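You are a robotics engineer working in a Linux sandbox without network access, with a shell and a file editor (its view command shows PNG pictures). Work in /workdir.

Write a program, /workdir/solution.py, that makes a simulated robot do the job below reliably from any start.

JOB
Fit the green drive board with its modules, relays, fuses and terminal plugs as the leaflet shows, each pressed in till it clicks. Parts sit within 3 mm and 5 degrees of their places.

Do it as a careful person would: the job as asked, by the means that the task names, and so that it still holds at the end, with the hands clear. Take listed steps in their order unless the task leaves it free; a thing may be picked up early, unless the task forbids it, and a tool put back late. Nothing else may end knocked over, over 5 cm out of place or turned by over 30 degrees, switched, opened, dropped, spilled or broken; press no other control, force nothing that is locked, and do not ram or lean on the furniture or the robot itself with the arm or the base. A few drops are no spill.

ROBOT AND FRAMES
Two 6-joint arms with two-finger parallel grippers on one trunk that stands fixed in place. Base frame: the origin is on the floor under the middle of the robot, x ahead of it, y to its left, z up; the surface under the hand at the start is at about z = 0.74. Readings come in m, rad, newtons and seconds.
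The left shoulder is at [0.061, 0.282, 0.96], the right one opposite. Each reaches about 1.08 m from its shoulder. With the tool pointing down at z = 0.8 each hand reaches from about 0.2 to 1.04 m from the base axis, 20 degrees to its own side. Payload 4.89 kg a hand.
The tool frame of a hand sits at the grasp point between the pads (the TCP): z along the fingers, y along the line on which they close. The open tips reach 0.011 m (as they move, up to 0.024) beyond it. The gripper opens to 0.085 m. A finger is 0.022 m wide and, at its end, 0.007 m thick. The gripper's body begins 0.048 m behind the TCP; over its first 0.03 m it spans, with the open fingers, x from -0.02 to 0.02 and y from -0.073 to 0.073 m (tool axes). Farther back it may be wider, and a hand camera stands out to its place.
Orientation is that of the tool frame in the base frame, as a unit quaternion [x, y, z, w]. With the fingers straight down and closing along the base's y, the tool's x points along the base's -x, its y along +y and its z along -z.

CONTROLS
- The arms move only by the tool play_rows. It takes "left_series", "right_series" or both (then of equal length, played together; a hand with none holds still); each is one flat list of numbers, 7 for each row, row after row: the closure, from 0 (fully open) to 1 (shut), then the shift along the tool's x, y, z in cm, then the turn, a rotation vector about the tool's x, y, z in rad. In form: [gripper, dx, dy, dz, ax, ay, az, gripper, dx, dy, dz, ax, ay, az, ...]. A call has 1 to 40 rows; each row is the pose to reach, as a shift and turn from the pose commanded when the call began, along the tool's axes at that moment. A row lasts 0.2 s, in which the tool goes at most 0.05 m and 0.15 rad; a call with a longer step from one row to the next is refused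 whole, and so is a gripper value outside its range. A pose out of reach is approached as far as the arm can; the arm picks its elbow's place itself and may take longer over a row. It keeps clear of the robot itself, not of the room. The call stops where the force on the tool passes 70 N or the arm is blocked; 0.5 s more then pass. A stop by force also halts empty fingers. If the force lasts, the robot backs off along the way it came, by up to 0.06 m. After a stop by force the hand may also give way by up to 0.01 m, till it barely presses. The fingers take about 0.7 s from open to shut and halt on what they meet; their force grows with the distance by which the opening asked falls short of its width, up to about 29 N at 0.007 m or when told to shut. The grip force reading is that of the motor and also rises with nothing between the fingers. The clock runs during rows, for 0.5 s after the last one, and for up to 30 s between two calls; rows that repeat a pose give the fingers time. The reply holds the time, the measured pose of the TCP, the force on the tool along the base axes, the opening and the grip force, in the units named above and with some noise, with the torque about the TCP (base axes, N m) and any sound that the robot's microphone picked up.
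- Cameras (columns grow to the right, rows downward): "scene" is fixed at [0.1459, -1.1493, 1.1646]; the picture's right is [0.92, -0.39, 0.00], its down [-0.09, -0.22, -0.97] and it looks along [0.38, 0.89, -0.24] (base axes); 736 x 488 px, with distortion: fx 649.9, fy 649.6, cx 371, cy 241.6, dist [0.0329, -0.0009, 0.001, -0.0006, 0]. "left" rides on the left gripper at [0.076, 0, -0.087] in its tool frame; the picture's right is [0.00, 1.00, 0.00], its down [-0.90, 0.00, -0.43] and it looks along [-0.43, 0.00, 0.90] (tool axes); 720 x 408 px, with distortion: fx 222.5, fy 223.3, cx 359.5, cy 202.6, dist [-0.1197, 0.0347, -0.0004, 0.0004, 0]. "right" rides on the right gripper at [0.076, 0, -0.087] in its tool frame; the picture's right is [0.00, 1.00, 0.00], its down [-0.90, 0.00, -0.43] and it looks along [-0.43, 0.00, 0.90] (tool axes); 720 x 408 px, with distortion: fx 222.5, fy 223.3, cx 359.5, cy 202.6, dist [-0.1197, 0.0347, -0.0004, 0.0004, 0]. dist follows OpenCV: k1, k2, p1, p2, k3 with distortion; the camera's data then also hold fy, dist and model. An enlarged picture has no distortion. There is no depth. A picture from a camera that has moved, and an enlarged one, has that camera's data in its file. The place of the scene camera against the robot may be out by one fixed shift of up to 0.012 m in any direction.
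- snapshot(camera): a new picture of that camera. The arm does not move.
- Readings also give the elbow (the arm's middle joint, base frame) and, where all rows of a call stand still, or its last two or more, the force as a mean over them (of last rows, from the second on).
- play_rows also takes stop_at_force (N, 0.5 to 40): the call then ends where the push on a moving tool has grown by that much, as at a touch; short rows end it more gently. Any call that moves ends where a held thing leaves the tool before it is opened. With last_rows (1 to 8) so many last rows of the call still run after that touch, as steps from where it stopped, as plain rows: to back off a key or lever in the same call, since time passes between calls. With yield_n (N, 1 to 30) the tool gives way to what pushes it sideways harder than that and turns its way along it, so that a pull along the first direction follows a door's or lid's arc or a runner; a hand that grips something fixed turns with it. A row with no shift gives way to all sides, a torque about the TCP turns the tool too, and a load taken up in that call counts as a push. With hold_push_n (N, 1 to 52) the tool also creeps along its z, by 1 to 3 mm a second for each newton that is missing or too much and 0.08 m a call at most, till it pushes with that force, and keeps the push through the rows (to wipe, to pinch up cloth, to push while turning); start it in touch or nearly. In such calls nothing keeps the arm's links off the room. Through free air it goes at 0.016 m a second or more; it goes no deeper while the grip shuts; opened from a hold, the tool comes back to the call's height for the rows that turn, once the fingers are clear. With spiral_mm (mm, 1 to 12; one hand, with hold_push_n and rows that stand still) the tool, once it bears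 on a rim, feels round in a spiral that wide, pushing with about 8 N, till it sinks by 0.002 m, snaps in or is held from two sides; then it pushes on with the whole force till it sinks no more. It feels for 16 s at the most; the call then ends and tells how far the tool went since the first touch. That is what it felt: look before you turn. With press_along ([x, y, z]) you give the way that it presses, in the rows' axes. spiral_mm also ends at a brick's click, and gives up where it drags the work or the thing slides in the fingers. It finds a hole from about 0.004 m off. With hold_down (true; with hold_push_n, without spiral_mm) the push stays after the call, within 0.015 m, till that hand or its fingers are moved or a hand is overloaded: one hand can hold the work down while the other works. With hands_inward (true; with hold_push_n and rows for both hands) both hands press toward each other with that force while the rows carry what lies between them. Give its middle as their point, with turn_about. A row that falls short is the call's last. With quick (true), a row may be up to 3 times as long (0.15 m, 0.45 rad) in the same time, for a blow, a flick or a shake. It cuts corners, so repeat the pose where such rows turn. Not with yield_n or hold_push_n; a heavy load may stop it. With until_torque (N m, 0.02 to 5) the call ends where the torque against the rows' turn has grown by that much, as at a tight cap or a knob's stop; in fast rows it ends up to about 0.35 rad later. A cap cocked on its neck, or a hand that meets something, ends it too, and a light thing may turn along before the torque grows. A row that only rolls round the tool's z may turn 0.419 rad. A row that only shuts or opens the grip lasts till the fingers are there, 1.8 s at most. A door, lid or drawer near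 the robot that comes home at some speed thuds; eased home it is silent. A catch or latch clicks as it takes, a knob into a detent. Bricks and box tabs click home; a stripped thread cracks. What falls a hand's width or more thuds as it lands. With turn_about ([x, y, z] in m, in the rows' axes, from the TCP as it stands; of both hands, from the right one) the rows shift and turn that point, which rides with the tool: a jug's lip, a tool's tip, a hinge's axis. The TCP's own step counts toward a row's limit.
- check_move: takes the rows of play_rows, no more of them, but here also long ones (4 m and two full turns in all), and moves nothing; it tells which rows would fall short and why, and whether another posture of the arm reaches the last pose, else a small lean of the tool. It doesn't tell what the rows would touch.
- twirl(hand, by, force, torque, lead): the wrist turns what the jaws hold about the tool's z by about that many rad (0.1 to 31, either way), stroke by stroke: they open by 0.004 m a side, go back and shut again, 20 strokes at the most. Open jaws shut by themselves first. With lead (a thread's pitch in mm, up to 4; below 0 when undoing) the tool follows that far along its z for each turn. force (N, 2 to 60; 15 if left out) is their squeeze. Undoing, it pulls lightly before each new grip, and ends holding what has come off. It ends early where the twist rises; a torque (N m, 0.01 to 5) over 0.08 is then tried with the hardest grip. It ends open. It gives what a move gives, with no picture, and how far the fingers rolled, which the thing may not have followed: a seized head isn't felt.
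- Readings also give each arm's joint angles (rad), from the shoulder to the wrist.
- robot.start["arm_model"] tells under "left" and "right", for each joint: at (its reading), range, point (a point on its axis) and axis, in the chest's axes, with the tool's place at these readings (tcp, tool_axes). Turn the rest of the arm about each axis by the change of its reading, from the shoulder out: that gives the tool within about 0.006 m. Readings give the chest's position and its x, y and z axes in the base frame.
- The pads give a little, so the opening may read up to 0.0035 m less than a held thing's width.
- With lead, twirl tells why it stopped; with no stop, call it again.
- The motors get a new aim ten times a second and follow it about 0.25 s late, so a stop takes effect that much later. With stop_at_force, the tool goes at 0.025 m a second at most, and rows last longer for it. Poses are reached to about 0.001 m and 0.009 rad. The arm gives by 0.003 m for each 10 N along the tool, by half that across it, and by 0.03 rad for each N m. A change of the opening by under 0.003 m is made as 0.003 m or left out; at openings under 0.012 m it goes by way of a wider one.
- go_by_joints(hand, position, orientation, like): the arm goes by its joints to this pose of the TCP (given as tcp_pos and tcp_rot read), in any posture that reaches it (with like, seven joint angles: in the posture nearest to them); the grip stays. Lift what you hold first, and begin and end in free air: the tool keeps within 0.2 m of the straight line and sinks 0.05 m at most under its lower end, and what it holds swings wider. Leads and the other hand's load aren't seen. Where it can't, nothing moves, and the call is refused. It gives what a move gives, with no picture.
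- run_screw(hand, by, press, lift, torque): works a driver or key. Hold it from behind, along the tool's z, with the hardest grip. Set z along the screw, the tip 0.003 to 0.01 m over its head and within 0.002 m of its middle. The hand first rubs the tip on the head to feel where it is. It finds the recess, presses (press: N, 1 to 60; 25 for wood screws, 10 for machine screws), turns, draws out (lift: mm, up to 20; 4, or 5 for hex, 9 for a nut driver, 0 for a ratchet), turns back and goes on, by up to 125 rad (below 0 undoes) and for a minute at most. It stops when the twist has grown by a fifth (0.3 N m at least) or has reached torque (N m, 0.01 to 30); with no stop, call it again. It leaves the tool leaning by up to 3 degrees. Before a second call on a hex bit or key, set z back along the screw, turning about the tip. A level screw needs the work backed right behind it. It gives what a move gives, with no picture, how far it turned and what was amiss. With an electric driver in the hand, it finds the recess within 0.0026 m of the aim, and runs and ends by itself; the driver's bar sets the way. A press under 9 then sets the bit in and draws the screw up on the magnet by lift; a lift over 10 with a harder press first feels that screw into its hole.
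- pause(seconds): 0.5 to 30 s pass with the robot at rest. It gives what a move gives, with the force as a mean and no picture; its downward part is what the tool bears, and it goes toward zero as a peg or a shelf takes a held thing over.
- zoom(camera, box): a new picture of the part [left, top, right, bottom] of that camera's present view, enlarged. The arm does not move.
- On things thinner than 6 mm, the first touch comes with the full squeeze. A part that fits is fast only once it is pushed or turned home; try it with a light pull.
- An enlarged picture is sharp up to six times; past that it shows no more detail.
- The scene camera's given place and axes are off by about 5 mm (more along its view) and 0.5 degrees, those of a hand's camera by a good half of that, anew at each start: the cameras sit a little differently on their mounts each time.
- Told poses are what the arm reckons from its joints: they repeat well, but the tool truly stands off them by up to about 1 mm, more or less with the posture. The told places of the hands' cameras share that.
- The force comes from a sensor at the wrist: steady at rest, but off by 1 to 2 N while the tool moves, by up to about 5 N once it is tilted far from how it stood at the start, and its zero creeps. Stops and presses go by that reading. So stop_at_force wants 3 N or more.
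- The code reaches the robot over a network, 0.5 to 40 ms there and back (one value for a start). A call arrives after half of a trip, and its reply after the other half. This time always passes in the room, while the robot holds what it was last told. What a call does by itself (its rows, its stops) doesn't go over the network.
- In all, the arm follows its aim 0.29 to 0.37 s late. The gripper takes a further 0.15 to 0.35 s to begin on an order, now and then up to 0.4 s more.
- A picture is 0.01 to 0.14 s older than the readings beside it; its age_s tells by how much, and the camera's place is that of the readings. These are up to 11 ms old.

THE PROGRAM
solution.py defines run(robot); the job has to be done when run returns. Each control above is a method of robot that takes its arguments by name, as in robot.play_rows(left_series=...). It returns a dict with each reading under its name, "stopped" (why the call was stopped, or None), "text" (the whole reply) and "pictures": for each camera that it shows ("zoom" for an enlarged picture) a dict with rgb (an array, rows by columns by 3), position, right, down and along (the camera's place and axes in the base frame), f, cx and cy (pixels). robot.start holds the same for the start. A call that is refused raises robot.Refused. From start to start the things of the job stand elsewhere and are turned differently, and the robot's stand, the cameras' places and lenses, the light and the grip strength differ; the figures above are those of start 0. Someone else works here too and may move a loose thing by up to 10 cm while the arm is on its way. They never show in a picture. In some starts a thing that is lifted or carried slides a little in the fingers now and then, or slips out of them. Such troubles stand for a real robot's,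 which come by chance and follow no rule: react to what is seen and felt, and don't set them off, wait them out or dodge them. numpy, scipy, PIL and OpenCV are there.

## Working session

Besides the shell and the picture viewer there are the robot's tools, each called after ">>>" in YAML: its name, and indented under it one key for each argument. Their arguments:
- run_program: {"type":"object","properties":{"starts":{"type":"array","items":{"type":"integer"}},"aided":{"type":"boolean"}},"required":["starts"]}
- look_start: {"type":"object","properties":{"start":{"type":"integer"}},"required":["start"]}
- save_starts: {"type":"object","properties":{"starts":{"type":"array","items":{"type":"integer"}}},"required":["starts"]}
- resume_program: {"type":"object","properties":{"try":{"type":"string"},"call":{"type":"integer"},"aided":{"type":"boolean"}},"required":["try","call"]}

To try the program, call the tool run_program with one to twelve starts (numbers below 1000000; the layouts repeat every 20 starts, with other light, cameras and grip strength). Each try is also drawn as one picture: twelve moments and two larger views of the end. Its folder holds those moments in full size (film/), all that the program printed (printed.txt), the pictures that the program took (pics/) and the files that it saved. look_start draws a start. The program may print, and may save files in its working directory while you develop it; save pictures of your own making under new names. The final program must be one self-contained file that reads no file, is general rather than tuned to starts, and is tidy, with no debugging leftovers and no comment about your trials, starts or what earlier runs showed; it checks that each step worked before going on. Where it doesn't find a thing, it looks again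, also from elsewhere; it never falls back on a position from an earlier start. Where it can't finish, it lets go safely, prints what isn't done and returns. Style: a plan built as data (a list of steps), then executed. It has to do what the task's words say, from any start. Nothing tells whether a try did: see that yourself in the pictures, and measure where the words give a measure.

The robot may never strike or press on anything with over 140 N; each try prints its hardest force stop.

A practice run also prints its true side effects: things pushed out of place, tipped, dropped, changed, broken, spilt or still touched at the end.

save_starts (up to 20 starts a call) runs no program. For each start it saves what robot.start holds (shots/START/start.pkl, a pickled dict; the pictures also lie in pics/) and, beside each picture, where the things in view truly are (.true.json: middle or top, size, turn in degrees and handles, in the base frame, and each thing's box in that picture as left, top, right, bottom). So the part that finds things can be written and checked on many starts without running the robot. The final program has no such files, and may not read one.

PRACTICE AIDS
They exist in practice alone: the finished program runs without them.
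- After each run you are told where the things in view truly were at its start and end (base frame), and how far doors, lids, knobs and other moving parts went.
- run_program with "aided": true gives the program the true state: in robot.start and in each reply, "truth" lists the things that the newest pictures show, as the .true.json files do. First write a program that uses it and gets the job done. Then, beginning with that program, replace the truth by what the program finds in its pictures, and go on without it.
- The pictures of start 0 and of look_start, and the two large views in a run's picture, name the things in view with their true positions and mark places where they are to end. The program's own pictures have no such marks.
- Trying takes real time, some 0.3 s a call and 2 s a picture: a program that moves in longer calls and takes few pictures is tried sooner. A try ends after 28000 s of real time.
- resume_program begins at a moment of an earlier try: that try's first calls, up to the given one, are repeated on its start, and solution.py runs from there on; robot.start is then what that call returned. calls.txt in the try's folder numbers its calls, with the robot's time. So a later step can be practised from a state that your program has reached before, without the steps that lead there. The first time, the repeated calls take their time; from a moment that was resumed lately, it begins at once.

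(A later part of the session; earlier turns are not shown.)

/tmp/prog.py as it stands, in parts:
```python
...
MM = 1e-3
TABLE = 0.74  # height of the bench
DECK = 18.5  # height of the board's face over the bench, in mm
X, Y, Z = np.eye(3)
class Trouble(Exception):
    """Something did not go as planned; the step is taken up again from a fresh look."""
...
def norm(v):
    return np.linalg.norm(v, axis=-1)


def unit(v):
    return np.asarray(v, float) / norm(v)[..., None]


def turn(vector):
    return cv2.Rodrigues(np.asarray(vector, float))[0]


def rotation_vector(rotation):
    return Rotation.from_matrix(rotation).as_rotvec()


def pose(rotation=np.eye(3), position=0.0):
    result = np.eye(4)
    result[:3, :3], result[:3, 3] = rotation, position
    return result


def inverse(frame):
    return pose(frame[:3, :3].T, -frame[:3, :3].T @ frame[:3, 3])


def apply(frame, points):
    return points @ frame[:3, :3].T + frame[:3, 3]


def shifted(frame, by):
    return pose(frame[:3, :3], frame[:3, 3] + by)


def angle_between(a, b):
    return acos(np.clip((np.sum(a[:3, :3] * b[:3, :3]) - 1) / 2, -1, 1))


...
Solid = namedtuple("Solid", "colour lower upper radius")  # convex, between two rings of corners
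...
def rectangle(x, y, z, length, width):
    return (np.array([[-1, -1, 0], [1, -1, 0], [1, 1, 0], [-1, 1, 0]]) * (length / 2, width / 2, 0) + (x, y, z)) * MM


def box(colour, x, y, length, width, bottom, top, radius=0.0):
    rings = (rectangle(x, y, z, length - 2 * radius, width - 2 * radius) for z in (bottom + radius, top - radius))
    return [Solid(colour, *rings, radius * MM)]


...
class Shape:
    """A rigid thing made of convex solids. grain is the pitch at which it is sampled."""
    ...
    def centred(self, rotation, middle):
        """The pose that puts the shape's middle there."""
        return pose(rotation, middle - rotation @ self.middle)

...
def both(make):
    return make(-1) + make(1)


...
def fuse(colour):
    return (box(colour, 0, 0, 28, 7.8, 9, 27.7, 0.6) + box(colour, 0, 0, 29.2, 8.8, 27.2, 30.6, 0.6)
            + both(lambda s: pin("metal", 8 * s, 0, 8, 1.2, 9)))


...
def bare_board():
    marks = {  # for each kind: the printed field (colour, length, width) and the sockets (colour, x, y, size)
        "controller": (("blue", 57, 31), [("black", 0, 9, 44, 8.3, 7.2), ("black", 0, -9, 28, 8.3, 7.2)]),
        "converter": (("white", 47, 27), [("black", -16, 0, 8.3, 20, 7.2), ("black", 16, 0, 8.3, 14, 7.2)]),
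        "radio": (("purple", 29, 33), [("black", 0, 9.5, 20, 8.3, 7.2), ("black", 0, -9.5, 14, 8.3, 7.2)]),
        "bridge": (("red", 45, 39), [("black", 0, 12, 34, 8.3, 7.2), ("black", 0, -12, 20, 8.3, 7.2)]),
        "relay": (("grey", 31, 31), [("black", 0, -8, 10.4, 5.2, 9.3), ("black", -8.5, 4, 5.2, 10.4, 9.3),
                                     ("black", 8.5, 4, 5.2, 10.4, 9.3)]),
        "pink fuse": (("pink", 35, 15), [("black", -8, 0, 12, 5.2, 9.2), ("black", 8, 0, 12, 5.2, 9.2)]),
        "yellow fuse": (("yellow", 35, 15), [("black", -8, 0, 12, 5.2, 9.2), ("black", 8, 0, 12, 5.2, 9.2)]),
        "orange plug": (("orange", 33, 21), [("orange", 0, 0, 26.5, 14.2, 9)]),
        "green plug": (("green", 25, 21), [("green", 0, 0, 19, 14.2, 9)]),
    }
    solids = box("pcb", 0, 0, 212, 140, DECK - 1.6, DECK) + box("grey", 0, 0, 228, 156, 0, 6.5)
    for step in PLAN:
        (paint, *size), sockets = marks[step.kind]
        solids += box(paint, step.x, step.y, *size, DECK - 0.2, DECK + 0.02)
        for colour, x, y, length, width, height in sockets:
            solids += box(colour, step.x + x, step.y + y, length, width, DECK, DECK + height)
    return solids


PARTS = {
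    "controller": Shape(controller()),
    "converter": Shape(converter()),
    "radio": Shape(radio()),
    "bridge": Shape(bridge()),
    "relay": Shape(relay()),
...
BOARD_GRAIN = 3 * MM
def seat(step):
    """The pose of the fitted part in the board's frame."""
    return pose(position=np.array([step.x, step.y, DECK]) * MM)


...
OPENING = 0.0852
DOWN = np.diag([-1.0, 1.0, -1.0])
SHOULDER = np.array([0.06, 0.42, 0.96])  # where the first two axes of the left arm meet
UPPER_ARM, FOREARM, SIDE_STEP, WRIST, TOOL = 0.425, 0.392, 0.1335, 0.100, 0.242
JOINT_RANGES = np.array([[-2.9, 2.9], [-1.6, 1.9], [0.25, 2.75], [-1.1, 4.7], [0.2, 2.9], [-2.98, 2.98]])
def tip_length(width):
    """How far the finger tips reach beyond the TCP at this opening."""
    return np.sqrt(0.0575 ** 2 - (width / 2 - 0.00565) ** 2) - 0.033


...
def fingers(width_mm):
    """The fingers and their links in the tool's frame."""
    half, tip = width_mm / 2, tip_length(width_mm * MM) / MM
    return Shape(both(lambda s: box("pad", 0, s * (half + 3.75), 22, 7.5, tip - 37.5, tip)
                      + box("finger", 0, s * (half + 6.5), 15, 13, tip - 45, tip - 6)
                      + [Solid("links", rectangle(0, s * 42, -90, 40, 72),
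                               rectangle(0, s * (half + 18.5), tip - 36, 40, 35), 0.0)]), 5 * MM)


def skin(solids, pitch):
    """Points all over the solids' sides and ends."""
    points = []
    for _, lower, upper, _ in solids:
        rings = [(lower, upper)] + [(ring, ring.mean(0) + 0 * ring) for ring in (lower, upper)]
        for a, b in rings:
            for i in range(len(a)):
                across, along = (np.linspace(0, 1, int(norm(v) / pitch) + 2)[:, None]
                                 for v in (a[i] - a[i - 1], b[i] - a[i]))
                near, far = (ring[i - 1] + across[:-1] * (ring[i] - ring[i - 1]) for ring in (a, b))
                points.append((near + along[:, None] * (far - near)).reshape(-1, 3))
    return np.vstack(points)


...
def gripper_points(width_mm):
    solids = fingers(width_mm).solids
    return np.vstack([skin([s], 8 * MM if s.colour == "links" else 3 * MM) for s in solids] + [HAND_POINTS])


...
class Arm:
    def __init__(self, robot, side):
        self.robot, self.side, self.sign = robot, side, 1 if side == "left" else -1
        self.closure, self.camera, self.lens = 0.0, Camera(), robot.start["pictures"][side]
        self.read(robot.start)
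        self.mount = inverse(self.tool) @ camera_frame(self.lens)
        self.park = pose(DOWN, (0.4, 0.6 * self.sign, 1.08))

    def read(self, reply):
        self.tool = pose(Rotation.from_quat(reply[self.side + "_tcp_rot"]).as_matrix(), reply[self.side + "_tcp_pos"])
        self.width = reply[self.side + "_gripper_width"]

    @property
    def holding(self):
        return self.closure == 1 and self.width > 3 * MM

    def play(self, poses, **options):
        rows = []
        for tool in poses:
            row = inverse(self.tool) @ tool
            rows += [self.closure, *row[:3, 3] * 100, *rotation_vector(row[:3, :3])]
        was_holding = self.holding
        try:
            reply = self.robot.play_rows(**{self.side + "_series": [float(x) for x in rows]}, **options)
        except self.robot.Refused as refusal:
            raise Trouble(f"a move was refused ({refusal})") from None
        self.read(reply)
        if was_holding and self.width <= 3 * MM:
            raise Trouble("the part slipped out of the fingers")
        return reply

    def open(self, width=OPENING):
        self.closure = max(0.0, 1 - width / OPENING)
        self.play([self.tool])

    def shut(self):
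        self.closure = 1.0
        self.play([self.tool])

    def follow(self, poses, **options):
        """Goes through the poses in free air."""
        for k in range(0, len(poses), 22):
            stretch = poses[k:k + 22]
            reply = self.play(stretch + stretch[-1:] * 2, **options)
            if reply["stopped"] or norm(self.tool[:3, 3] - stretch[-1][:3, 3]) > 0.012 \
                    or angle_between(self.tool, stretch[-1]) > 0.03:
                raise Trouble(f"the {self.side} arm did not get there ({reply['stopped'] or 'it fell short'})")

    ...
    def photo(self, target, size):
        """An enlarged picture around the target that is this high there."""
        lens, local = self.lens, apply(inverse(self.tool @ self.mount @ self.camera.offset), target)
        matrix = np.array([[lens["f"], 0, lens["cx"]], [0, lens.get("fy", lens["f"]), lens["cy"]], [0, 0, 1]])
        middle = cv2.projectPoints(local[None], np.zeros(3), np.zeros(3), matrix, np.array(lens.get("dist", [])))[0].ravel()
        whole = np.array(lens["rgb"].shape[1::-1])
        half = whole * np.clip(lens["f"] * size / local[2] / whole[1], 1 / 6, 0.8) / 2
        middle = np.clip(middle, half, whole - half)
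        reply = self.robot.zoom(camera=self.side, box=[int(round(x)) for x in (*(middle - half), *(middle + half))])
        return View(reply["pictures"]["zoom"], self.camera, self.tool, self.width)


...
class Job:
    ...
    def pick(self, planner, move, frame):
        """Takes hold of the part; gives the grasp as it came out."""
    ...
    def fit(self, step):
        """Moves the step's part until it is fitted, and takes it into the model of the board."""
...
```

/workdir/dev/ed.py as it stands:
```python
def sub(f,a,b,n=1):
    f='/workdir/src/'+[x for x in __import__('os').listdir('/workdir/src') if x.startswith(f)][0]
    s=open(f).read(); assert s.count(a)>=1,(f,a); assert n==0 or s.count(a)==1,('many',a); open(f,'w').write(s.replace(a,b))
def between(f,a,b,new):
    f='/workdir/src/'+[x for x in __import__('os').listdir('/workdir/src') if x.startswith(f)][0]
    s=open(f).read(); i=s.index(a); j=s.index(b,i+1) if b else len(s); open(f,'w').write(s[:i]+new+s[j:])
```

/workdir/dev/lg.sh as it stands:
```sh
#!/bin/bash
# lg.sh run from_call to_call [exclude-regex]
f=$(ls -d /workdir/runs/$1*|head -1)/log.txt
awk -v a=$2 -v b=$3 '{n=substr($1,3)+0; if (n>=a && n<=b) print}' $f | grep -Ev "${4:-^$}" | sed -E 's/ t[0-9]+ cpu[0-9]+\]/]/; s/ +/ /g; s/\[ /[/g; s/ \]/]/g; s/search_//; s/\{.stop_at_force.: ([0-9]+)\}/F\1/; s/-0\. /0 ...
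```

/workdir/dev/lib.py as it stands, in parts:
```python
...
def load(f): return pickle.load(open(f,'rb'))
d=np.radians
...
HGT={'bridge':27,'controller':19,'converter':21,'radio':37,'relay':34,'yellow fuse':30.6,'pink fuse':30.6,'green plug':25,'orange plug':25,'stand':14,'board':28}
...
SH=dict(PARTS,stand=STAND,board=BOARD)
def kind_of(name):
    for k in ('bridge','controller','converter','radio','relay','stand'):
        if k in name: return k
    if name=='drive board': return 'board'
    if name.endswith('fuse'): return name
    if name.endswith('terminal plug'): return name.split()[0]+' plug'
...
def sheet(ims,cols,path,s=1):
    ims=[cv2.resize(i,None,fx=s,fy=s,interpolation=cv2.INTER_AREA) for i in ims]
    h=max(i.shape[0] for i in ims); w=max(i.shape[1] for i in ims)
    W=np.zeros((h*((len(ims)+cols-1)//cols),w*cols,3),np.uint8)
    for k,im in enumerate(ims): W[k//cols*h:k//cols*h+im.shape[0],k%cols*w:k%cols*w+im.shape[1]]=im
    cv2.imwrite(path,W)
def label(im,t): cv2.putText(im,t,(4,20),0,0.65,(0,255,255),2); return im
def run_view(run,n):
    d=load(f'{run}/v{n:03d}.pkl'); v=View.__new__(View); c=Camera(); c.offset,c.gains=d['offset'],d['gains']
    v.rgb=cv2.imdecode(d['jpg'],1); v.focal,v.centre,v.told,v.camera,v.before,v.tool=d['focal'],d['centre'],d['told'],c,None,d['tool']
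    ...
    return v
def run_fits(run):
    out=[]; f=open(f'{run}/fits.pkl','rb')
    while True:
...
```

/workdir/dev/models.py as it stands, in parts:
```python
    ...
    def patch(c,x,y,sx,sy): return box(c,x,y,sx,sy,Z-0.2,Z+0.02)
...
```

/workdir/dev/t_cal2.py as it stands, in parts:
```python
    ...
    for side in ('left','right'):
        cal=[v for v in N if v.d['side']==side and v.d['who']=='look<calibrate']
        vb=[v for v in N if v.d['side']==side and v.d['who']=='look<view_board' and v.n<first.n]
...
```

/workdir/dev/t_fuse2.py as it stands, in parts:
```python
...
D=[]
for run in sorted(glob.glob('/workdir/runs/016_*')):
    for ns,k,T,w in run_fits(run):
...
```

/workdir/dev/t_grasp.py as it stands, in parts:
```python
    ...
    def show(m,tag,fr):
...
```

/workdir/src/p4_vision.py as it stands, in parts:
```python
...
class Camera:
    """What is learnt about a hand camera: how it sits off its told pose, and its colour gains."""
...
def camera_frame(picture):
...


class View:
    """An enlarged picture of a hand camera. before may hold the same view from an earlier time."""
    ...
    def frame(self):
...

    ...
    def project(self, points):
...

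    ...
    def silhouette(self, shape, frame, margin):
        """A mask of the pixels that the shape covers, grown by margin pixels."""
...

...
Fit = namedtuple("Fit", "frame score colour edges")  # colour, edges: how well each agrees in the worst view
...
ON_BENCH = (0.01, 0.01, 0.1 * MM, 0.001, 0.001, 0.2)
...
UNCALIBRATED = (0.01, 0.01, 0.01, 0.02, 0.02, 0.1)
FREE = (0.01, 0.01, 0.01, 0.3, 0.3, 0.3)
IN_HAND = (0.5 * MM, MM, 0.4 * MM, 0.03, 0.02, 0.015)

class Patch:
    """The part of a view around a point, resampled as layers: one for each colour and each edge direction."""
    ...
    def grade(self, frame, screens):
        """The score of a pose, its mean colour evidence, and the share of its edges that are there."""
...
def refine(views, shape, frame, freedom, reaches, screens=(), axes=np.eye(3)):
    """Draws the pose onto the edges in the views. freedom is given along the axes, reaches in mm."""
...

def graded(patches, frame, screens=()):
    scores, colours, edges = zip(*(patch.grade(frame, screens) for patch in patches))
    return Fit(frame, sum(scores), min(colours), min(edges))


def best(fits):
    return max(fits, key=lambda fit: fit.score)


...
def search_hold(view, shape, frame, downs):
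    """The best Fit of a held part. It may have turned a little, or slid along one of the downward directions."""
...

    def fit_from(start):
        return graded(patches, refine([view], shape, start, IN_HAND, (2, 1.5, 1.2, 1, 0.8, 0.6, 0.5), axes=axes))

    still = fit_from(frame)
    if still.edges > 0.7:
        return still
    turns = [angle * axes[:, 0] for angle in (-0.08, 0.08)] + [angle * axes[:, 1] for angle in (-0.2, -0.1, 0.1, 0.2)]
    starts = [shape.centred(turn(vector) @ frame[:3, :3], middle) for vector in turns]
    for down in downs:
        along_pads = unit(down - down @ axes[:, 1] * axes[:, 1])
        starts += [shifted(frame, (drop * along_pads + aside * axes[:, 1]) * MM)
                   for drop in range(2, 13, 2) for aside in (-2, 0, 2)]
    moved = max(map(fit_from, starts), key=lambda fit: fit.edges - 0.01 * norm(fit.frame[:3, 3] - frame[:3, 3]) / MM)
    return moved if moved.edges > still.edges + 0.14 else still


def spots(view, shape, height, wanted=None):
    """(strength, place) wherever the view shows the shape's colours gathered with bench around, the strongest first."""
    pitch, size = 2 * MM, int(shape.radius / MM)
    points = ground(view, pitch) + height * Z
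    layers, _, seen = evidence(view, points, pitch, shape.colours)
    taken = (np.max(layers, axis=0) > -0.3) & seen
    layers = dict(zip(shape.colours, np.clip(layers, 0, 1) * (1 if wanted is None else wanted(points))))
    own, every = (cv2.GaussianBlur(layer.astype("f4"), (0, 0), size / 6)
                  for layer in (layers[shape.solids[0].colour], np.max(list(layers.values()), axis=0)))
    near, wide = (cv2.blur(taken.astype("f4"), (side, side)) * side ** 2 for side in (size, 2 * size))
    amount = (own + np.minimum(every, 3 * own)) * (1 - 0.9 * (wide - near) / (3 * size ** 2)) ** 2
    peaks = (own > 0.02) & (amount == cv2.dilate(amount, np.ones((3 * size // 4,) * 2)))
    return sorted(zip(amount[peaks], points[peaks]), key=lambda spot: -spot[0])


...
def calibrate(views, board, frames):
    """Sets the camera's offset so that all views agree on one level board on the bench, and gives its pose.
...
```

```bash
cd /workdir/dev; cat > t_sil.py <<'EOF'
from lib import *
ims=[]
for spec in sys.argv[1:]:
    r,n=spec.split(':'); run=glob.glob(f'/workdir/runs/{r}')[0]; v=run_view(run,int(n)); im=v.rgb[:,:,::-1].copy()
    m=v.silhouette(v.fingers,v.tool,0); cv2.drawContours(im,cv2.findContours(m,cv2.RETR_LIST,cv2.CHAIN_APPROX_NONE)[0],-1,(0,255,255),1)
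    m=v.silhouette(Shape(box('b',0,0,48,96,-100,-46),5*MM),v.tool,0); cv2.drawContours(im,cv2.findContours(m,cv2.RETR_LIST,cv2.CHAIN_APPROX_NONE)[0],-1,(255,0,255),1)
    cv2.circle(im,tuple(v.project(v.d['target']).astype(int)),5,(0,0,255),2); ims.append(label(im,n))
sheet(ims,2,'/workdir/pics/show.png',0.9)
EOF
python3 t_sil.py 016_start0:35 016_start0:37 016_start0:39 016_start0:124; W=200 ./lg.sh 016_start0 33 44 2>/dev/null | head -5;  grep -E ' v(3[3-9]|4[0-3]) ' ../runs/016_start0/log.txt | grep -E 'move_from|first_move' | cut -c1-200
```

```text
[c33 v12] track near [12] board s35130 c0.75 e0.81 p=[683.9 -74.2 740.6] up=[0 -0.01 1] yaw=89
[c35 v13] track near [13] board s35394 c0.76 e0.81 p=[685.7 -70.6 740.3] up=[0 -0.01 1] yaw=89
[c37 v14] track near [14] board s34647 c0.73 e0.86 p=[682.8 -67.4 741.3] up=[0.01 0.01 1] yaw=89
[c37 v14] calibrate graded [11, 12, 13, 14] s136696 c0.68 e0.81 p=[682.2 -71.1 740] up=[0 0 1] yaw=88
[c37 v14] calibrate left [2.067 -1.208 -0.096] [8.182 -2.031 0.394]
[c114 v35 t263 cpu42] move_from_hand left -> bench p=[725. 130. 740.] up=[0. 0. 1.] yaw=120 | w28.0 gap0.0 tip[-0.7 -0.3 12.4] z[-0.87 -0.   -0.5 ]
[c117 v37 t267 cpu42] move_from_hand left -> bench p=[605. 220. 740.] up=[0. 0. 1.] yaw=40 | w28.0 gap0.0 tip[-1.1 -0.1 12.6] z[-0.87 -0.   -0.49]
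[c120 v39 t272 cpu43] move_from_hand left -> bench p=[515. 250. 740.] up=[0. 0. 1.] yaw=-20 | w28.0 gap0.0 tip[-1.2 -0.1 12.7] z[-0.87 -0.   -0.49]
[c123 v41 t277 cpu45] move_from_hand left -> bench p=[500. 250. 740.] up=[0. 0. 1.] yaw=80 | w28.0 gap0.0 tip[-1.2 -0.1 12.8] z[-0.87 -0.   -0.49]
[c126 v43 t283 cpu46] move_from_hand left -> bench p=[455. 220. 740.] up=[0. 0. 1.] yaw=80 | w28.0 gap0.0 tip[-1.  -0.4 12.7] z[-0.87 -0.   -0.49]
```

View /workdir/pics/show.png

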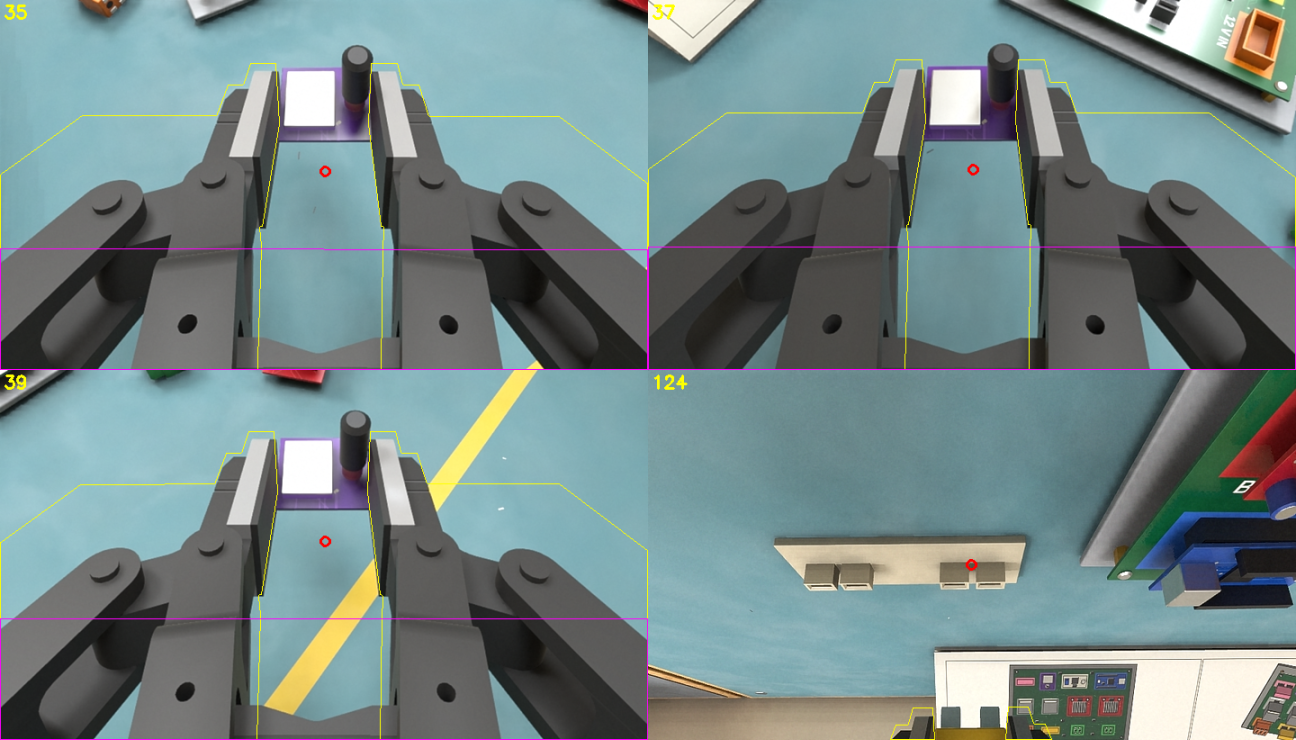

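```bash
cd /workdir/dev; cat > t_c2.py <<'EOF'
from lib import *
G={}
for run in sorted(glob.glob('/workdir/runs/'+sys.argv[1])):
    F=run_fits(run); R={}
    for i,(ns,k,T,w) in enumerate(F):
        if w=='glance' and not (F[i+1][3]=='glance' and F[i+1][0]==ns) or w=='track':
            d=load(f'{run}/v{ns[0]:03d}.pkl')
            if d['who']=='look<calibrate': continue
            eye=(d['told']@d['offset'])[:3,3]; c=apply(T,Z*HGT[k]*5e-4); ts=[np.array(t['centre']) for t in d['truth'] if kind_of(t['name'])==k]
            if not ts: continue
            t=min(ts,key=lambda t:norm(t-c))
            if norm(t-c)<0.004: R.setdefault(d['side'],[]).append((k+d['who'][:5] if k=='board' else k,d['tool'],eye,c,t))
    for side,L in R.items():
        G[run[-1]+side]=L
kinds=sorted({r[0] for L in G.values() for r in L}); A=[];y=[]
for j,L in enumerate(G.values()):
    for k,tool,eye,c,t in L:
        ray=c-eye; P=np.c_[np.eye(2),-ray[:2]/ray[2]]; a=np.zeros((2,2*len(G)+len(kinds))); a[:,2*j:2*j+2]=np.eye(2); a[:,2*len(G)+kinds.index(k)]=P@tool[:3,0]; A.append(a); y.append((t-c)[:2]*1e3)
A=np.vstack(A); y=np.concatenate(y); x=np.linalg.lstsq(A,y,rcond=None)[0]; sd=np.sqrt(np.diag(np.linalg.pinv(A.T@A)))*(y-A@x).std()
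for k,v,s in zip(kinds,x[2*len(G):],sd[2*len(G):]): print(k,'%.2f +- %.2f'%(v,s))
EOF
python3 t_c2.py '016_*'
```

```text
boardfind_ -0.06 +- 0.09
boardlook< -0.05 +- 0.04
boardlook_ 0.12 +- 0.05
bridge 0.51 +- 0.13
controller 0.36 +- 0.16
converter 0.48 +- 0.18
green plug 0.46 +- 0.08
orange plug 0.39 +- 0.11
pink fuse 0.48 +- 0.08
radio 0.46 +- 0.08
relay 0.31 +- 0.07
stand 0.52 +- 0.06
yellow fuse 0.32 +- 0.08
```

```bash
cd /workdir/dev; cp -r ../src /tmp/src_v3; python3 - <<'EOF'
from ed import *
sub('p1','DECK = 18.5  # height of the board\'s face over the bench, in mm','DECK, SEAT = 17.9, 18.5  # heights over the bench, in mm, of the board\'s face and of the ends of fitted pins')
sub('p2','box("pcb", 0, 0, 212, 140, DECK - 1.6, DECK) + box("grey", 0, 0, 228, 156, 0, 6.5)','box("pcb", 0, 0, 211.8, 139.8, DECK - 1.6, DECK) + box("grey", 0, 0, 227.6, 155.6, 0, 6.2)')
sub('p2',', 7.2)',', 7)',0); sub('p2',', 9.3)',', 9)',0); sub('p2',', 9.2)',', 9)',0)
sub('p2','step.x, step.y, DECK]','step.x, step.y, SEAT]')
sub('p2','box(colour, 0, 0, 28, 7.8, 9, 27.7, 0.6)','box(colour, 0, 0, 28, 8.1, 9, 27.7, 0.9)')
EOF
cat > t_c3.py <<'EOF'
from lib import *
def trial(deck):
    prog.DECK=deck; B=Shape(bare_board(),BOARD_GRAIN); G={}; dz=[]; E=[]
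    for run in sorted(glob.glob('/workdir/runs/016_*')):
        F=run_fits(run); T0=[T for ns,k,T,w in F if w=='calibrate'][-1]; cams={}
        N=[run_view(run,n) for n in range(7,15)]
        for side in ('left','right'):
            vs=[v for v in N if v.d['side']==side]; c=vs[0].camera
            for v in vs: v.camera=c
            frames=[T0]*4
            for _ in range(3):
                frames=[refine([v],B,f,UNCALIBRATED,(3,2,1.5,1,1,0.7)) for v,f in zip(vs,frames)]; frames=[calibrate(vs,B,frames)]*4
            cams[side]=c; E.append(graded([Patch(v,B,T0[:3,3],0) for v in vs],frames[0]).edges)
        for i,(ns,k,T,w) in enumerate(F):
            if w=='glance' and not (F[i+1][3]=='glance' and F[i+1][0]==ns) or (w=='track' and k=='stand') or (w=='inspect' and len(ns)==2 and F[i-1][0]!=ns):
              for j,n in enumerate(ns):
                v=run_view(run,n); v.camera=cams[v.d['side']]; T=refine([v],SH[k],T,ON_BENCH,(1.5,1.5,1,1,0.8,0.6)); c=apply(T,Z*HGT[k]*5e-4); ts=[np.array(t['centre']) for t in v.d['truth'] if kind_of(t['name'])==k]
                if not ts: continue
                t=min(ts,key=lambda t:norm(t-c))
                if norm(t-c)<0.003: G.setdefault(run[-1]+v.d['side'],[]).append((w+str(j),v.tool,v.eye,c,t))
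    kinds=sorted({r[0] for L in G.values() for r in L}); A=[];y=[]
    for j,L in enumerate(G.values()):
        for k,tool,eye,c,t in L:
            ray=c-eye; P=np.c_[np.eye(2),-ray[:2]/ray[2]]; a=np.zeros((2,2*len(G)+len(kinds))); a[:,2*j:2*j+2]=np.eye(2); a[:,2*len(G)+kinds.index(k)]=P@tool[:3,0]; A.append(a); y.append((t-c)[:2]*1e3)
    A=np.vstack(A); y=np.concatenate(y); x=np.linalg.lstsq(A,y,rcond=None)[0]
    print(deck,'edges %.3f'%np.mean(E),dict(zip(kinds,x[2*len(G):].round(2).tolist())),'rms %.2f'%(y-A@x).std(),flush=True)
for d_ in sys.argv[1:]: trial(float(d_))
EOF
python3 t_c3.py 18.5 17.9 & python3 t_c3.py 17.3 16.6; wait
```

```text
18.5 edges 0.624 {'glance0': 0.44, 'inspect0': 0.07, 'inspect1': 0.53, 'track0': 0.56} rms 0.63
17.3 edges 0.612 {'glance0': 0.3, 'inspect0': 0.0, 'inspect1': 0.4, 'track0': 0.5} rms 0.64
17.9 edges 0.616 {'glance0': 0.37, 'inspect0': 0.03, 'inspect1': 0.5, 'track0': 0.52} rms 0.65
16.6 edges 0.600 {'glance0': 0.24, 'inspect0': -0.03, 'inspect1': 0.25, 'track0': 0.49} rms 0.63
```

```bash
cd /workdir/dev; python3 - <<'EOF'
s=open('t_c3.py').read()
s=s.replace("F=run_fits(run); T0=[T for ns,k,T,w in F if w=='calibrate'][-1]; cams={}","F=run_fits(run); TT={ns[0]:T for ns,k,T,w in F if w=='calibrate'}; cams={}")
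s=s.replace("            frames=[T0]*4\n","            T0=TT[vs[0].n]; frames=[T0]*4; c.offset=[d['offset'] for d in (load(f'{run}/v{n:03d}.pkl') for n in range(15,90)) if d['side']==side][0].copy()\n")
open('t_c3.py','w').write(s)
EOF
python3 t_c3.py 18.5 17.9 & python3 t_c3.py 17.3 16.6; wait
```

```text
17.3 edges 0.832 {'glance0': 0.14, 'inspect0': -0.12, 'inspect1': 0.27, 'track0': 0.29} rms 0.39
18.5 edges 0.828 {'glance0': 0.38, 'inspect0': 0.02, 'inspect1': 0.58, 'track0': 0.45} rms 0.37
16.6 edges 0.823 {'glance0': -0.02, 'inspect0': -0.23, 'inspect1': 0.06, 'track0': 0.15} rms 0.42
17.9 edges 0.835 {'glance0': 0.25, 'inspect0': -0.05, 'inspect1': 0.43, 'track0': 0.37} rms 0.38
```

```bash
cd /workdir/dev; python3 - <<'EOF'
from ed import *
sub('p1','DECK, SEAT = 17.9, 18.5','DECK, SEAT = 17.6, 18.5')
sub('p2','227.6, 155.6, 0, 6.2)','227.6, 155.6, 0, 6)')
# palm
between('p3','    """The fingers and their links in the tool\'s frame."""','def skin(','''    """The fingers, their links and, last, the palm, in the tool's frame."""
    half, tip = width_mm / 2, tip_length(width_mm * MM) / MM
    return Shape(both(lambda s: box("pad", 0, s * (half + 3.75), 22, 7.5, tip - 37.5, tip)
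                      + box("finger", 0, s * (half + 6.5), 15, 13, tip - 45, tip - 6)
                      + [Solid("links", rectangle(0, s * 42, -90, 40, 72),
                               rectangle(0, s * (half + 18.5), tip - 36, 40, 35), 0.0)])
                 + box("palm", 0, 0, 48, 96, -80, -58), 5 * MM)


''')
sub('p3','solids = fingers(width_mm).solids\n','solids = fingers(width_mm).solids[:-1]\n')
sub('p3','DOWN = np.diag([-1.0, 1.0, -1.0])\n','DOWN = np.diag([-1.0, 1.0, -1.0])\nCAMERA_PLACE = np.array([76.35, 0, -86.7]) * MM  # in the tool\'s frame\n')
# bias
between('p7','        self.closure, self.camera, self.lens','    def follow(','''        self.closure, self.camera, self.lens = 0.0, Camera(), robot.start["pictures"][side]
        self.bias = np.zeros(3)  # added to the tool's readings, so that they agree with its camera's
        self.read(robot.start)
        self.agree_with(self.lens, 1.0)
        self.mount = inverse(self.tool) @ camera_frame(self.lens)
        self.park = pose(DOWN, (0.4, 0.6 * self.sign, 1.08))

    def read(self, reply):
        rotation = Rotation.from_quat(reply[self.side + "_tcp_rot"]).as_matrix()
        self.tool = pose(rotation, reply[self.side + "_tcp_pos"] + self.bias)
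        self.width = reply[self.side + "_gripper_width"]

    def agree_with(self, picture, share):
        change = share * (picture["position"] - apply(self.tool, CAMERA_PLACE))
        self.bias, self.tool = self.bias + change, shifted(self.tool, change)

    @property
    def holding(self):
        return self.closure == 1 and self.width > 3 * MM

    def play(self, poses, closure=None, **options):
        keeps_hold = self.holding and closure is None
        self.closure = self.closure if closure is None else closure
        rows = []
        for tool in poses:
            row = inverse(self.tool) @ tool
            rows += [self.closure, *row[:3, 3] * 100, *rotation_vector(row[:3, :3])]
        try:
            reply = self.robot.play_rows(**{self.side + "_series": [float(x) for x in rows]}, **options)
        except self.robot.Refused as refusal:
            raise Trouble(f"a move was refused ({refusal})") from None
        self.read(reply)
        if keeps_hold and not self.holding:
            raise Trouble("the part slipped out of the fingers")
        return reply

    def open(self, width=OPENING):
        self.play([self.tool], max(0.0, 1 - width / OPENING))

    def shut(self):
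        self.play([self.tool], 1.0)

''')
sub('p7','''        return View(reply["pictures"]["zoom"], self.camera''','''        self.agree_with(reply["pictures"]["zoom"], 0.12)
        return View(reply["pictures"]["zoom"], self.camera''')
# graded
between('p4','def graded(','def best(','''def graded(patches, frame, screens=()):
    """The Fit of a pose. Where there are several views, each may see the shape a little apart."""
    frames = [refine([patch.view], patch.shape, frame, APART, (1.5, 1), screens) for patch in patches if len(patches) > 1]
    scores, colours, edges = zip(*(patch.grade(own, screens) for patch, own in zip(patches, frames or [frame])))
    return Fit(frame, sum(scores), min(colours), min(edges))


''')
sub('p4','IN_HAND = (','APART = (0.5 * MM, 0.5 * MM, 0.5 * MM, 0.001, 0.001, 0.001)\nIN_HAND = (')
between('p4','    def fit_from(start):','def spots(','''    def fit_from(start):
        return graded(patches, refine([view], shape, start, IN_HAND, (2, 1.5, 1.2, 1, 0.8, 0.6, 0.5), axes=axes))

    def merit(fit):
        return fit.edges - 0.012 * norm(apply(fit.frame, shape.middle) - middle) / MM - angle_between(fit.frame, frame)

    nudges = [1.3 * MM * way for axis in (axes[:, 0], axes[:, 2]) for way in (axis, -axis)]
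    still = max((fit_from(shifted(frame, nudge)) for nudge in [0, *nudges]), key=merit)
    if still.edges > 0.7:
        return still
    turns = [angle * axes[:, 0] for angle in (-0.08, 0.08)] + [angle * axes[:, 1] for angle in (-0.2, -0.1, 0.1, 0.2)]
    starts = [shape.centred(turn(vector) @ frame[:3, :3], middle) for vector in turns]
    for down in downs:
        along_pads = unit(down - down @ axes[:, 1] * axes[:, 1])
        starts += [shifted(frame, (drop * along_pads + aside * axes[:, 1]) * MM)
                   for drop in range(2, 13, 2) for aside in (-2, 0, 2)]
    moved = max(map(fit_from, starts), key=merit)
    return moved if merit(moved) > merit(still) + 0.08 else still


''')
EOF
cat > t_hold2.py <<'EOF'
from lib import *
rows=[]
for run in sorted(glob.glob('/workdir/runs/'+sys.argv[1])):
    F=run_fits(run); pick=None; first=False
    for i,(ns,k,T,w) in enumerate(F):
        if w=='glance': pick=run_view(run,ns[0]).tool; first=True
        if w=='nominal' and first:
            first=False; v=run_view(run,ns[0]); sh=PARTS[k]; old=F[i+1][2]
            earlier=v.tool[:3,:3]@-pick[2,:3]; downs=[-Z] if earlier@-Z>0.95 else [-Z,earlier-Z,earlier]
            f=search_hold(v,sh,T,downs); ts=[t for t in v.d['truth'] if kind_of(t['name'])==k]
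            if not ts: continue
            t=min(ts,key=lambda t:norm(t['centre']-T[:3,3])); e=lambda A:(apply(A,Z*HGT[k]*5e-4)-t['centre'])*1e3
            a=np.degrees(angle_between(f.frame,T)); rows.append((norm(e(old)),norm(e(f.frame))))
            if norm(e(f.frame)-e(old))>0.7 or a>2 or norm(e(f.frame))>2.2: print(run[-1],ns,k,'nom',e(T).round(1),'old',e(old).round(1),'%.0f'%np.degrees(angle_between(old,T)),'new',e(f.frame).round(1),'%.0f e%.2f'%(a,f.edges),'true tilt',t['tilt'])
print(len(rows),np.mean(rows,0))
EOF
python3 t_hold2.py '016_*[01]' & python3 t_hold2.py '016_*[23]'; wait
```

```text
2 [23] controller nom [0.5 0.5 0.2] old [0.5 0.7 0.3] 0 new [0.5 0.2 1.4] 0 e0.82 true tilt 1
2 [37] radio nom [-0.1 -0.1 -0. ] old [-0.3  0.2  0.2] 0 new [-0.8 -0.5  1. ] 0 e0.83 true tilt 55
2 [47] radio nom [ 0.7  0.4 -0.8] old [ 1.   0.7 -0.7] 0 new [0.6 0.7 0.5] 0 e0.80 true tilt 1
2 [68] relay nom [-0.2 -0.4  0.6] old [-0.1 -0.5  0.9] 0 new [-0.9  0.2  1.5] 0 e0.81 true tilt 0
2 [73] relay nom [-0.2  0.6  0.3] old [-0.6  0.7  0.4] 0 new [-0.6  0.5  1.6] 0 e0.79 true tilt 1
2 [85] relay nom [0.6 0.7 0.1] old [0.5 0.6 0.2] 0 new [0.6 0.8 1.4] 0 e0.91 true tilt 0
2 [92] pink fuse nom [-0.4  0.3 -0.2] old [-0.3  0.6 -0.1] 0 new [-0.5  0.4  1. ] 0 e0.86 true tilt 89
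2 [97] pink fuse nom [ 0.1 -0.6 -1.8] old [-0.  -0.6 -1.9] 0 new [-0.9 -0.5 -0.9] 0 e0.56 true tilt 1
2 [102] pink fuse nom [-0.7  0.5  1.7] old [-0.7  0.5  1.7] 0 new [-0.7  0.5  0.4] 0 e0.68 true tilt 2
2 [135] orange plug nom [ 0.2 -0.5  0.6] old [-0.  -0.4  0.6] 0 new [-0.3 -1.   1.7] 0 e0.79 true tilt 0
2 [149] green plug nom [ 0.8  0.7 -0.3] old [ 0.7  1.  -0.2] 0 new [0.5 0.8 0.9] 0 e0.89 true tilt 90
2 [154] green plug nom [ 0.7  0.6 -0.3] old [ 0.4  0.5 -0.4] 0 new [ 0.4 -0.2  0.6] 0 e0.84 true tilt 1
2 [159] green plug nom [-0.1 -0.2  0. ] old [-0.1 -0.4  0.1] 0 new [-0.1 -0.1  1.3] 0 e0.86 true tilt 0
3 [20] controller nom [ 0.4 -0.4  0.3] old [ 0.4 -0.6  0.4] 0 new [ 0.4 -0.6  1.6] 0 e0.80 true tilt 0
3 [27] converter nom [0.  0.2 0.9] old [ 0.2 -0.5  0.9] 0 new [-0.1 -0.6  2. ] 0 e0.76 true tilt 1
3 [44] radio nom [-0.4 -1.3 -0.1] old [-0.  -1.5  0. ] 0 new [-0.1 -1.   1.1] 0 e0.82 true tilt 1
3 [78] relay nom [-0.3  0.7  0.1] old [-0.3  0.7  0.2] 0 new [0.3 0.2 1. ] 0 e0.70 true tilt 1
3 [122] pink fuse nom [-0.   0.6 -0.5] old [ 0.4  1.  -0.4] 0 new [0.6 0.6 0.6] 0 e0.75 true tilt 88
3 [137] pink fuse nom [-0.1  0.7  0.4] old [0.  0.4 0.6] 0 new [-1.   0.4  1.3] 0 e0.68 true tilt 1
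3 [144] pink fuse nom [ 0.6 -0.  -0.6] old [ 0.7 -0.1 -0.6] 0 new [ 0.6 -0.2  0.6] 0 e0.78 true tilt 1
3 [163] orange plug nom [ 0.1 -0.4  0.4] old [0.  0.1 0.5] 0 new [ 1.  -0.   1.2] 0 e0.66 true tilt 3
3 [175] green plug nom [-0.  -0.4 -0.7] old [ 0.2  3.6 -0.7] 0 new [0.3 0.7 0.3] 0 e0.53 true tilt 0
3 [180] green plug nom [ 0.9 -0.2 -0.4] old [ 1.1 -0.5 -0.3] 0 new [ 0.8 -0.6  0.8] 0 e0.67 true tilt 1
3 [187] green plug nom [-1.1  0.5 -0.7] old [-3.1  1.1 -0.6] 0 new [-2.   1.1  0. ] 0 e0.52 true tilt 0
47 [1.1724 1.2885]
0 [47] radio nom [ 0.2 -0.1 -0.5] old [ 0.2 -0.4 -0.6] 0 new [ 0.  -1.   0.3] 0 e0.80 true tilt 1
0 [56] radio nom [-0.8  0.7 -0.6] old [-0.9  0.3 -0.6] 0 new [-1.9  0.3 -0.7] 1 e0.62 true tilt 3
0 [63] bridge nom [-0.3  0.1  4.1] old [-0.1  0.1  0.2] 0 new [-0.2  0.1  2.8] 0 e0.67 true tilt 1
0 [77] relay nom [-0.5  0.2 -0.2] old [-0.3  0.  -0.1] 0 new [-0.5  0.4  1. ] 0 e0.81 true tilt 90
0 [87] relay nom [-0.3  0.4 -0.7] old [ 0.1  0.5 -0.6] 0 new [-0.3  0.6  0.6] 0 e0.84 true tilt 1
0 [99] relay nom [-0.2 -0.6 -0.2] old [ 0.  -0.6 -0.2] 0 new [ 0.  -0.4  1. ] 0 e0.79 true tilt 0
0 [106] pink fuse nom [-0.2 -0.7  0.2] old [-0.2 -1.   0.4] 0 new [-0.1 -0.5  1.5] 0 e0.81 true tilt 88
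0 [111] pink fuse nom [ 0.5  0.5 -1.4] old [ 0.5  0.7 -3.4] 0 new [-0.5  0.3 -0.6] 0 e0.75 true tilt 1
0 [123] yellow fuse nom [-2.4  0.4 -0.6] old [-2.3  0.4 -0.3] 0 new [-1.5  0.4  0.6] 0 e0.70 true tilt 1
0 [128] yellow fuse nom [0.5 0.3 0.4] old [0.6 0.1 0.5] 0 new [0.1 0.2 1.6] 0 e0.89 true tilt 87
0 [135] yellow fuse nom [ 0.1  0.5 -0.5] old [ 0.1  0.4 -0.5] 0 new [-0.6  0.4  0.7] 0 e0.73 true tilt 1
0 [156] yellow fuse nom [-0.6 -0.   0.1] old [-0.6  0.1  0.1] 11 new [0.2 0.1 0.9] 0 e0.70 true tilt 6
0 [163] yellow fuse nom [-0.2  0.4 -0.7] old [-0.2  0.7 -0.6] 0 new [-0.4  0.2  0.5] 0 e0.83 true tilt 89
0 [168] yellow fuse nom [ 0.1 -0.2  0.1] old [0.1 0.1 0.1] 0 new [-1.   0.1  0.8] 0 e0.72 true tilt 1
0 [190] orange plug nom [-0.7  1.  -0.3] old [-1.2  1.1 -0.2] 0 new [-1.2  0.8  0.9] 0 e0.81 true tilt 1
0 [197] green plug nom [-0.8 -0.3 -1.3] old [-0.7 -0.1 -1.2] 0 new [-0.7  0.2 -0.5] 0 e0.80 true tilt 0
0 [202] green plug nom [ 0.4 -0.2 -0.4] old [ 0.5 -0.4 -0.3] 0 new [ 0.5 -0.1  0.9] 0 e0.76 true tilt 1
0 [209] green plug nom [-0.8  0.9  0.1] old [-0.7  0.9  0.2] 0 new [-1.5  1.3  1. ] 0 e0.69 true tilt 1
0 [219] green plug nom [-0.4  0.2  0.1] old [-0.6  0.4  0.2] 0 new [-0.6  0.   1.3] 0 e0.79 true tilt 0
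1 [29] converter nom [-0.6  0.1  0.8] old [-0.7  0.4  0.8] 0 new [-0.3  0.4  2. ] 0 e0.79 true tilt 0
1 [67] relay nom [-0.9  1.1 -0.5] old [-1.   1.2 -0.4] 0 new [-0.9  0.8  0.7] 0 e0.72 true tilt 90
1 [72] relay nom [-0.9  0.4 -1.6] old [ 0.3 -0.3 -3.1] 0 new [-0.5 -0.1 -0.5] 0 e0.81 true tilt 0
1 [77] relay nom [-0.6  0.7 -0.2] old [-0.8  1.2 -0.1] 0 new [-0.4  1.1  1. ] 0 e0.90 true tilt 1
1 [90] relay nom [-0.1 -0.4 -0.3] old [-0.  -0.2 -0.4] 0 new [-0.2  0.5  0.6] 0 e0.81 true tilt 1
1 [95] relay nom [-1.2 -0.8 -0.3] old [-1.1 -0.1 -0.3] 0 new [-0.  -0.2 -0.2] 0 e0.75 true tilt 0
1 [102] pink fuse nom [-0.5  0.1 -1.9] old [-0.6 -0.1 -1.9] 6 new [ 0.1  0.1 -1. ] 0 e0.59 true tilt 0
1 [114] pink fuse nom [-1.2  0.7 -1.1] old [-1.1  0.7 -1.1] 6 new [-0.5  0.8 -0.2] 0 e0.63 true tilt 0
1 [132] yellow fuse nom [-0.8  0.4 -1.7] old [-0.9  0.6 -1.8] 5 new [ 0.2  0.6 -2.6] 0 e0.55 true tilt 0
1 [164] green plug nom [-0.2  0.4  0.2] old [-0.3  0.3  0.4] 0 new [-1.1  0.8  1.1] 0 e0.69 true tilt 0
1 [176] green plug nom [0.2 0.4 0.7] old [-0.1  0.5  0.5] 0 new [-0.6 -0.2 -0.1] 0 e0.58 true tilt 1
1 [181] green plug nom [-0.1 -0.2  0.4] old [0.1 0.  0.5] 0 new [-0.2  0.   1.6] 0 e0.57 true tilt 1
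53 [1.0637 1.1636]
```

```bash
cd /workdir/dev; python3 - <<'EOF'
from ed import *
between('p4','    def fit_from(start):','def spots(','''    def trial(guess, doubt, nudge=0.0):
        """How credible the guess is, and its Fit."""
        start = shifted(guess, nudge * MM)
        fit = graded(patches, refine([view], shape, start, IN_HAND, (2, 1.5, 1.2, 1, 0.8, 0.6, 0.5), axes=axes))
        strayed = norm(apply(fit.frame, shape.middle) - apply(guess, shape.middle)) / MM
        return fit.edges - doubt - 0.025 * strayed ** 2, fit

    across = unit(np.cross(middle - view.eye, axes[:, 1]))
    trials = [trial(frame, 0, nudge * across) for nudge in (0, -1.2, 1.2)]
    if max(credit for credit, _ in trials) < 0.68:
        for vector in [angle * axes[:, 0] for angle in (-0.08, 0.08)] + [angle * axes[:, 1] for angle in (-0.2, -0.1, 0.1, 0.2)]:
            trials.append(trial(shape.centred(turn(vector) @ frame[:3, :3], middle), 0.16 + 0.5 * norm(vector)))
        for down, drop, aside in product(downs, range(3, 13, 2), (-2, 0, 2)):
            along_pads = unit(down - down @ axes[:, 1] * axes[:, 1])
            trials.append(trial(shifted(frame, (drop * along_pads + aside * axes[:, 1]) * MM), 0.08 + 0.005 * drop + 0.01 * abs(aside)))
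    return max(trials, key=lambda entry: entry[0])[1]


''')
EOF
python3 t_hold2.py '016_*[01]' & python3 t_hold2.py '016_*[23]'; wait
```

```text
2 [54] bridge nom [-0.7 -0.1  3.6] old [-0.4 -0.1  1.4] 0 new [ 0.4 -0.2  2.8] 0 e0.75 true tilt 0
2 [61] bridge nom [-0.3  0.2  7.4] old [-0.5  0.1  1.4] 0 new [-0.2  0.1  2.3] 0 e0.72 true tilt 2
2 [135] orange plug nom [ 0.2 -0.5  0.6] old [-0.  -0.4  0.6] 0 new [ 0.  -0.2  1.4] 0 e0.75 true tilt 0
3 [20] controller nom [ 0.4 -0.4  0.3] old [ 0.4 -0.6  0.4] 0 new [-0.1 -0.7  0.8] 0 e0.80 true tilt 0
3 [175] green plug nom [-0.  -0.4 -0.7] old [ 0.2  3.6 -0.7] 0 new [ 0.3 -0.1  0.5] 0 e0.54 true tilt 0
3 [187] green plug nom [-1.1  0.5 -0.7] old [-3.1  1.1 -0.6] 0 new [-1.4  1.1  0.6] 0 e0.52 true tilt 0
47 [1.1724 1.1727]
0 [56] radio nom [-0.8  0.7 -0.6] old [-0.9  0.3 -0.6] 0 new [-1.5  0.4  0.1] 0 e0.61 true tilt 3
0 [63] bridge nom [-0.3  0.1  4.1] old [-0.1  0.1  0.2] 0 new [-0.3  0.1  1.1] 0 e0.76 true tilt 1
0 [111] pink fuse nom [ 0.5  0.5 -1.4] old [ 0.5  0.7 -3.4] 0 new [-0.3  0.4 -1.6] 0 e0.67 true tilt 1
0 [123] yellow fuse nom [-2.4  0.4 -0.6] old [-2.3  0.4 -0.3] 0 new [-2.3  0.4 -0.3] 0 e0.63 true tilt 1
0 [135] yellow fuse nom [ 0.1  0.5 -0.5] old [ 0.1  0.4 -0.5] 0 new [0.3 0.4 0.6] 0 e0.74 true tilt 1
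0 [156] yellow fuse nom [-0.6 -0.   0.1] old [-0.6  0.1  0.1] 11 new [-0.4  0.1  1.3] 0 e0.69 true tilt 6
0 [209] green plug nom [-0.8  0.9  0.1] old [-0.7  0.9  0.2] 0 new [-0.6  0.7  1.2] 0 e0.68 true tilt 1
1 [72] relay nom [-0.9  0.4 -1.6] old [ 0.3 -0.3 -3.1] 0 new [-0.1 -0.4 -1. ] 0 e0.72 true tilt 0
1 [95] relay nom [-1.2 -0.8 -0.3] old [-1.1 -0.1 -0.3] 0 new [-0.4 -0.2 -0.9] 0 e0.69 true tilt 0
1 [102] pink fuse nom [-0.5  0.1 -1.9] old [-0.6 -0.1 -1.9] 6 new [-0.6 -0.1 -1.9] 6 e0.73 true tilt 0
1 [114] pink fuse nom [-1.2  0.7 -1.1] old [-1.1  0.7 -1.1] 6 new [-0.2  0.7 -0.8] 0 e0.69 true tilt 0
53 [1.0637 1.0244]
```

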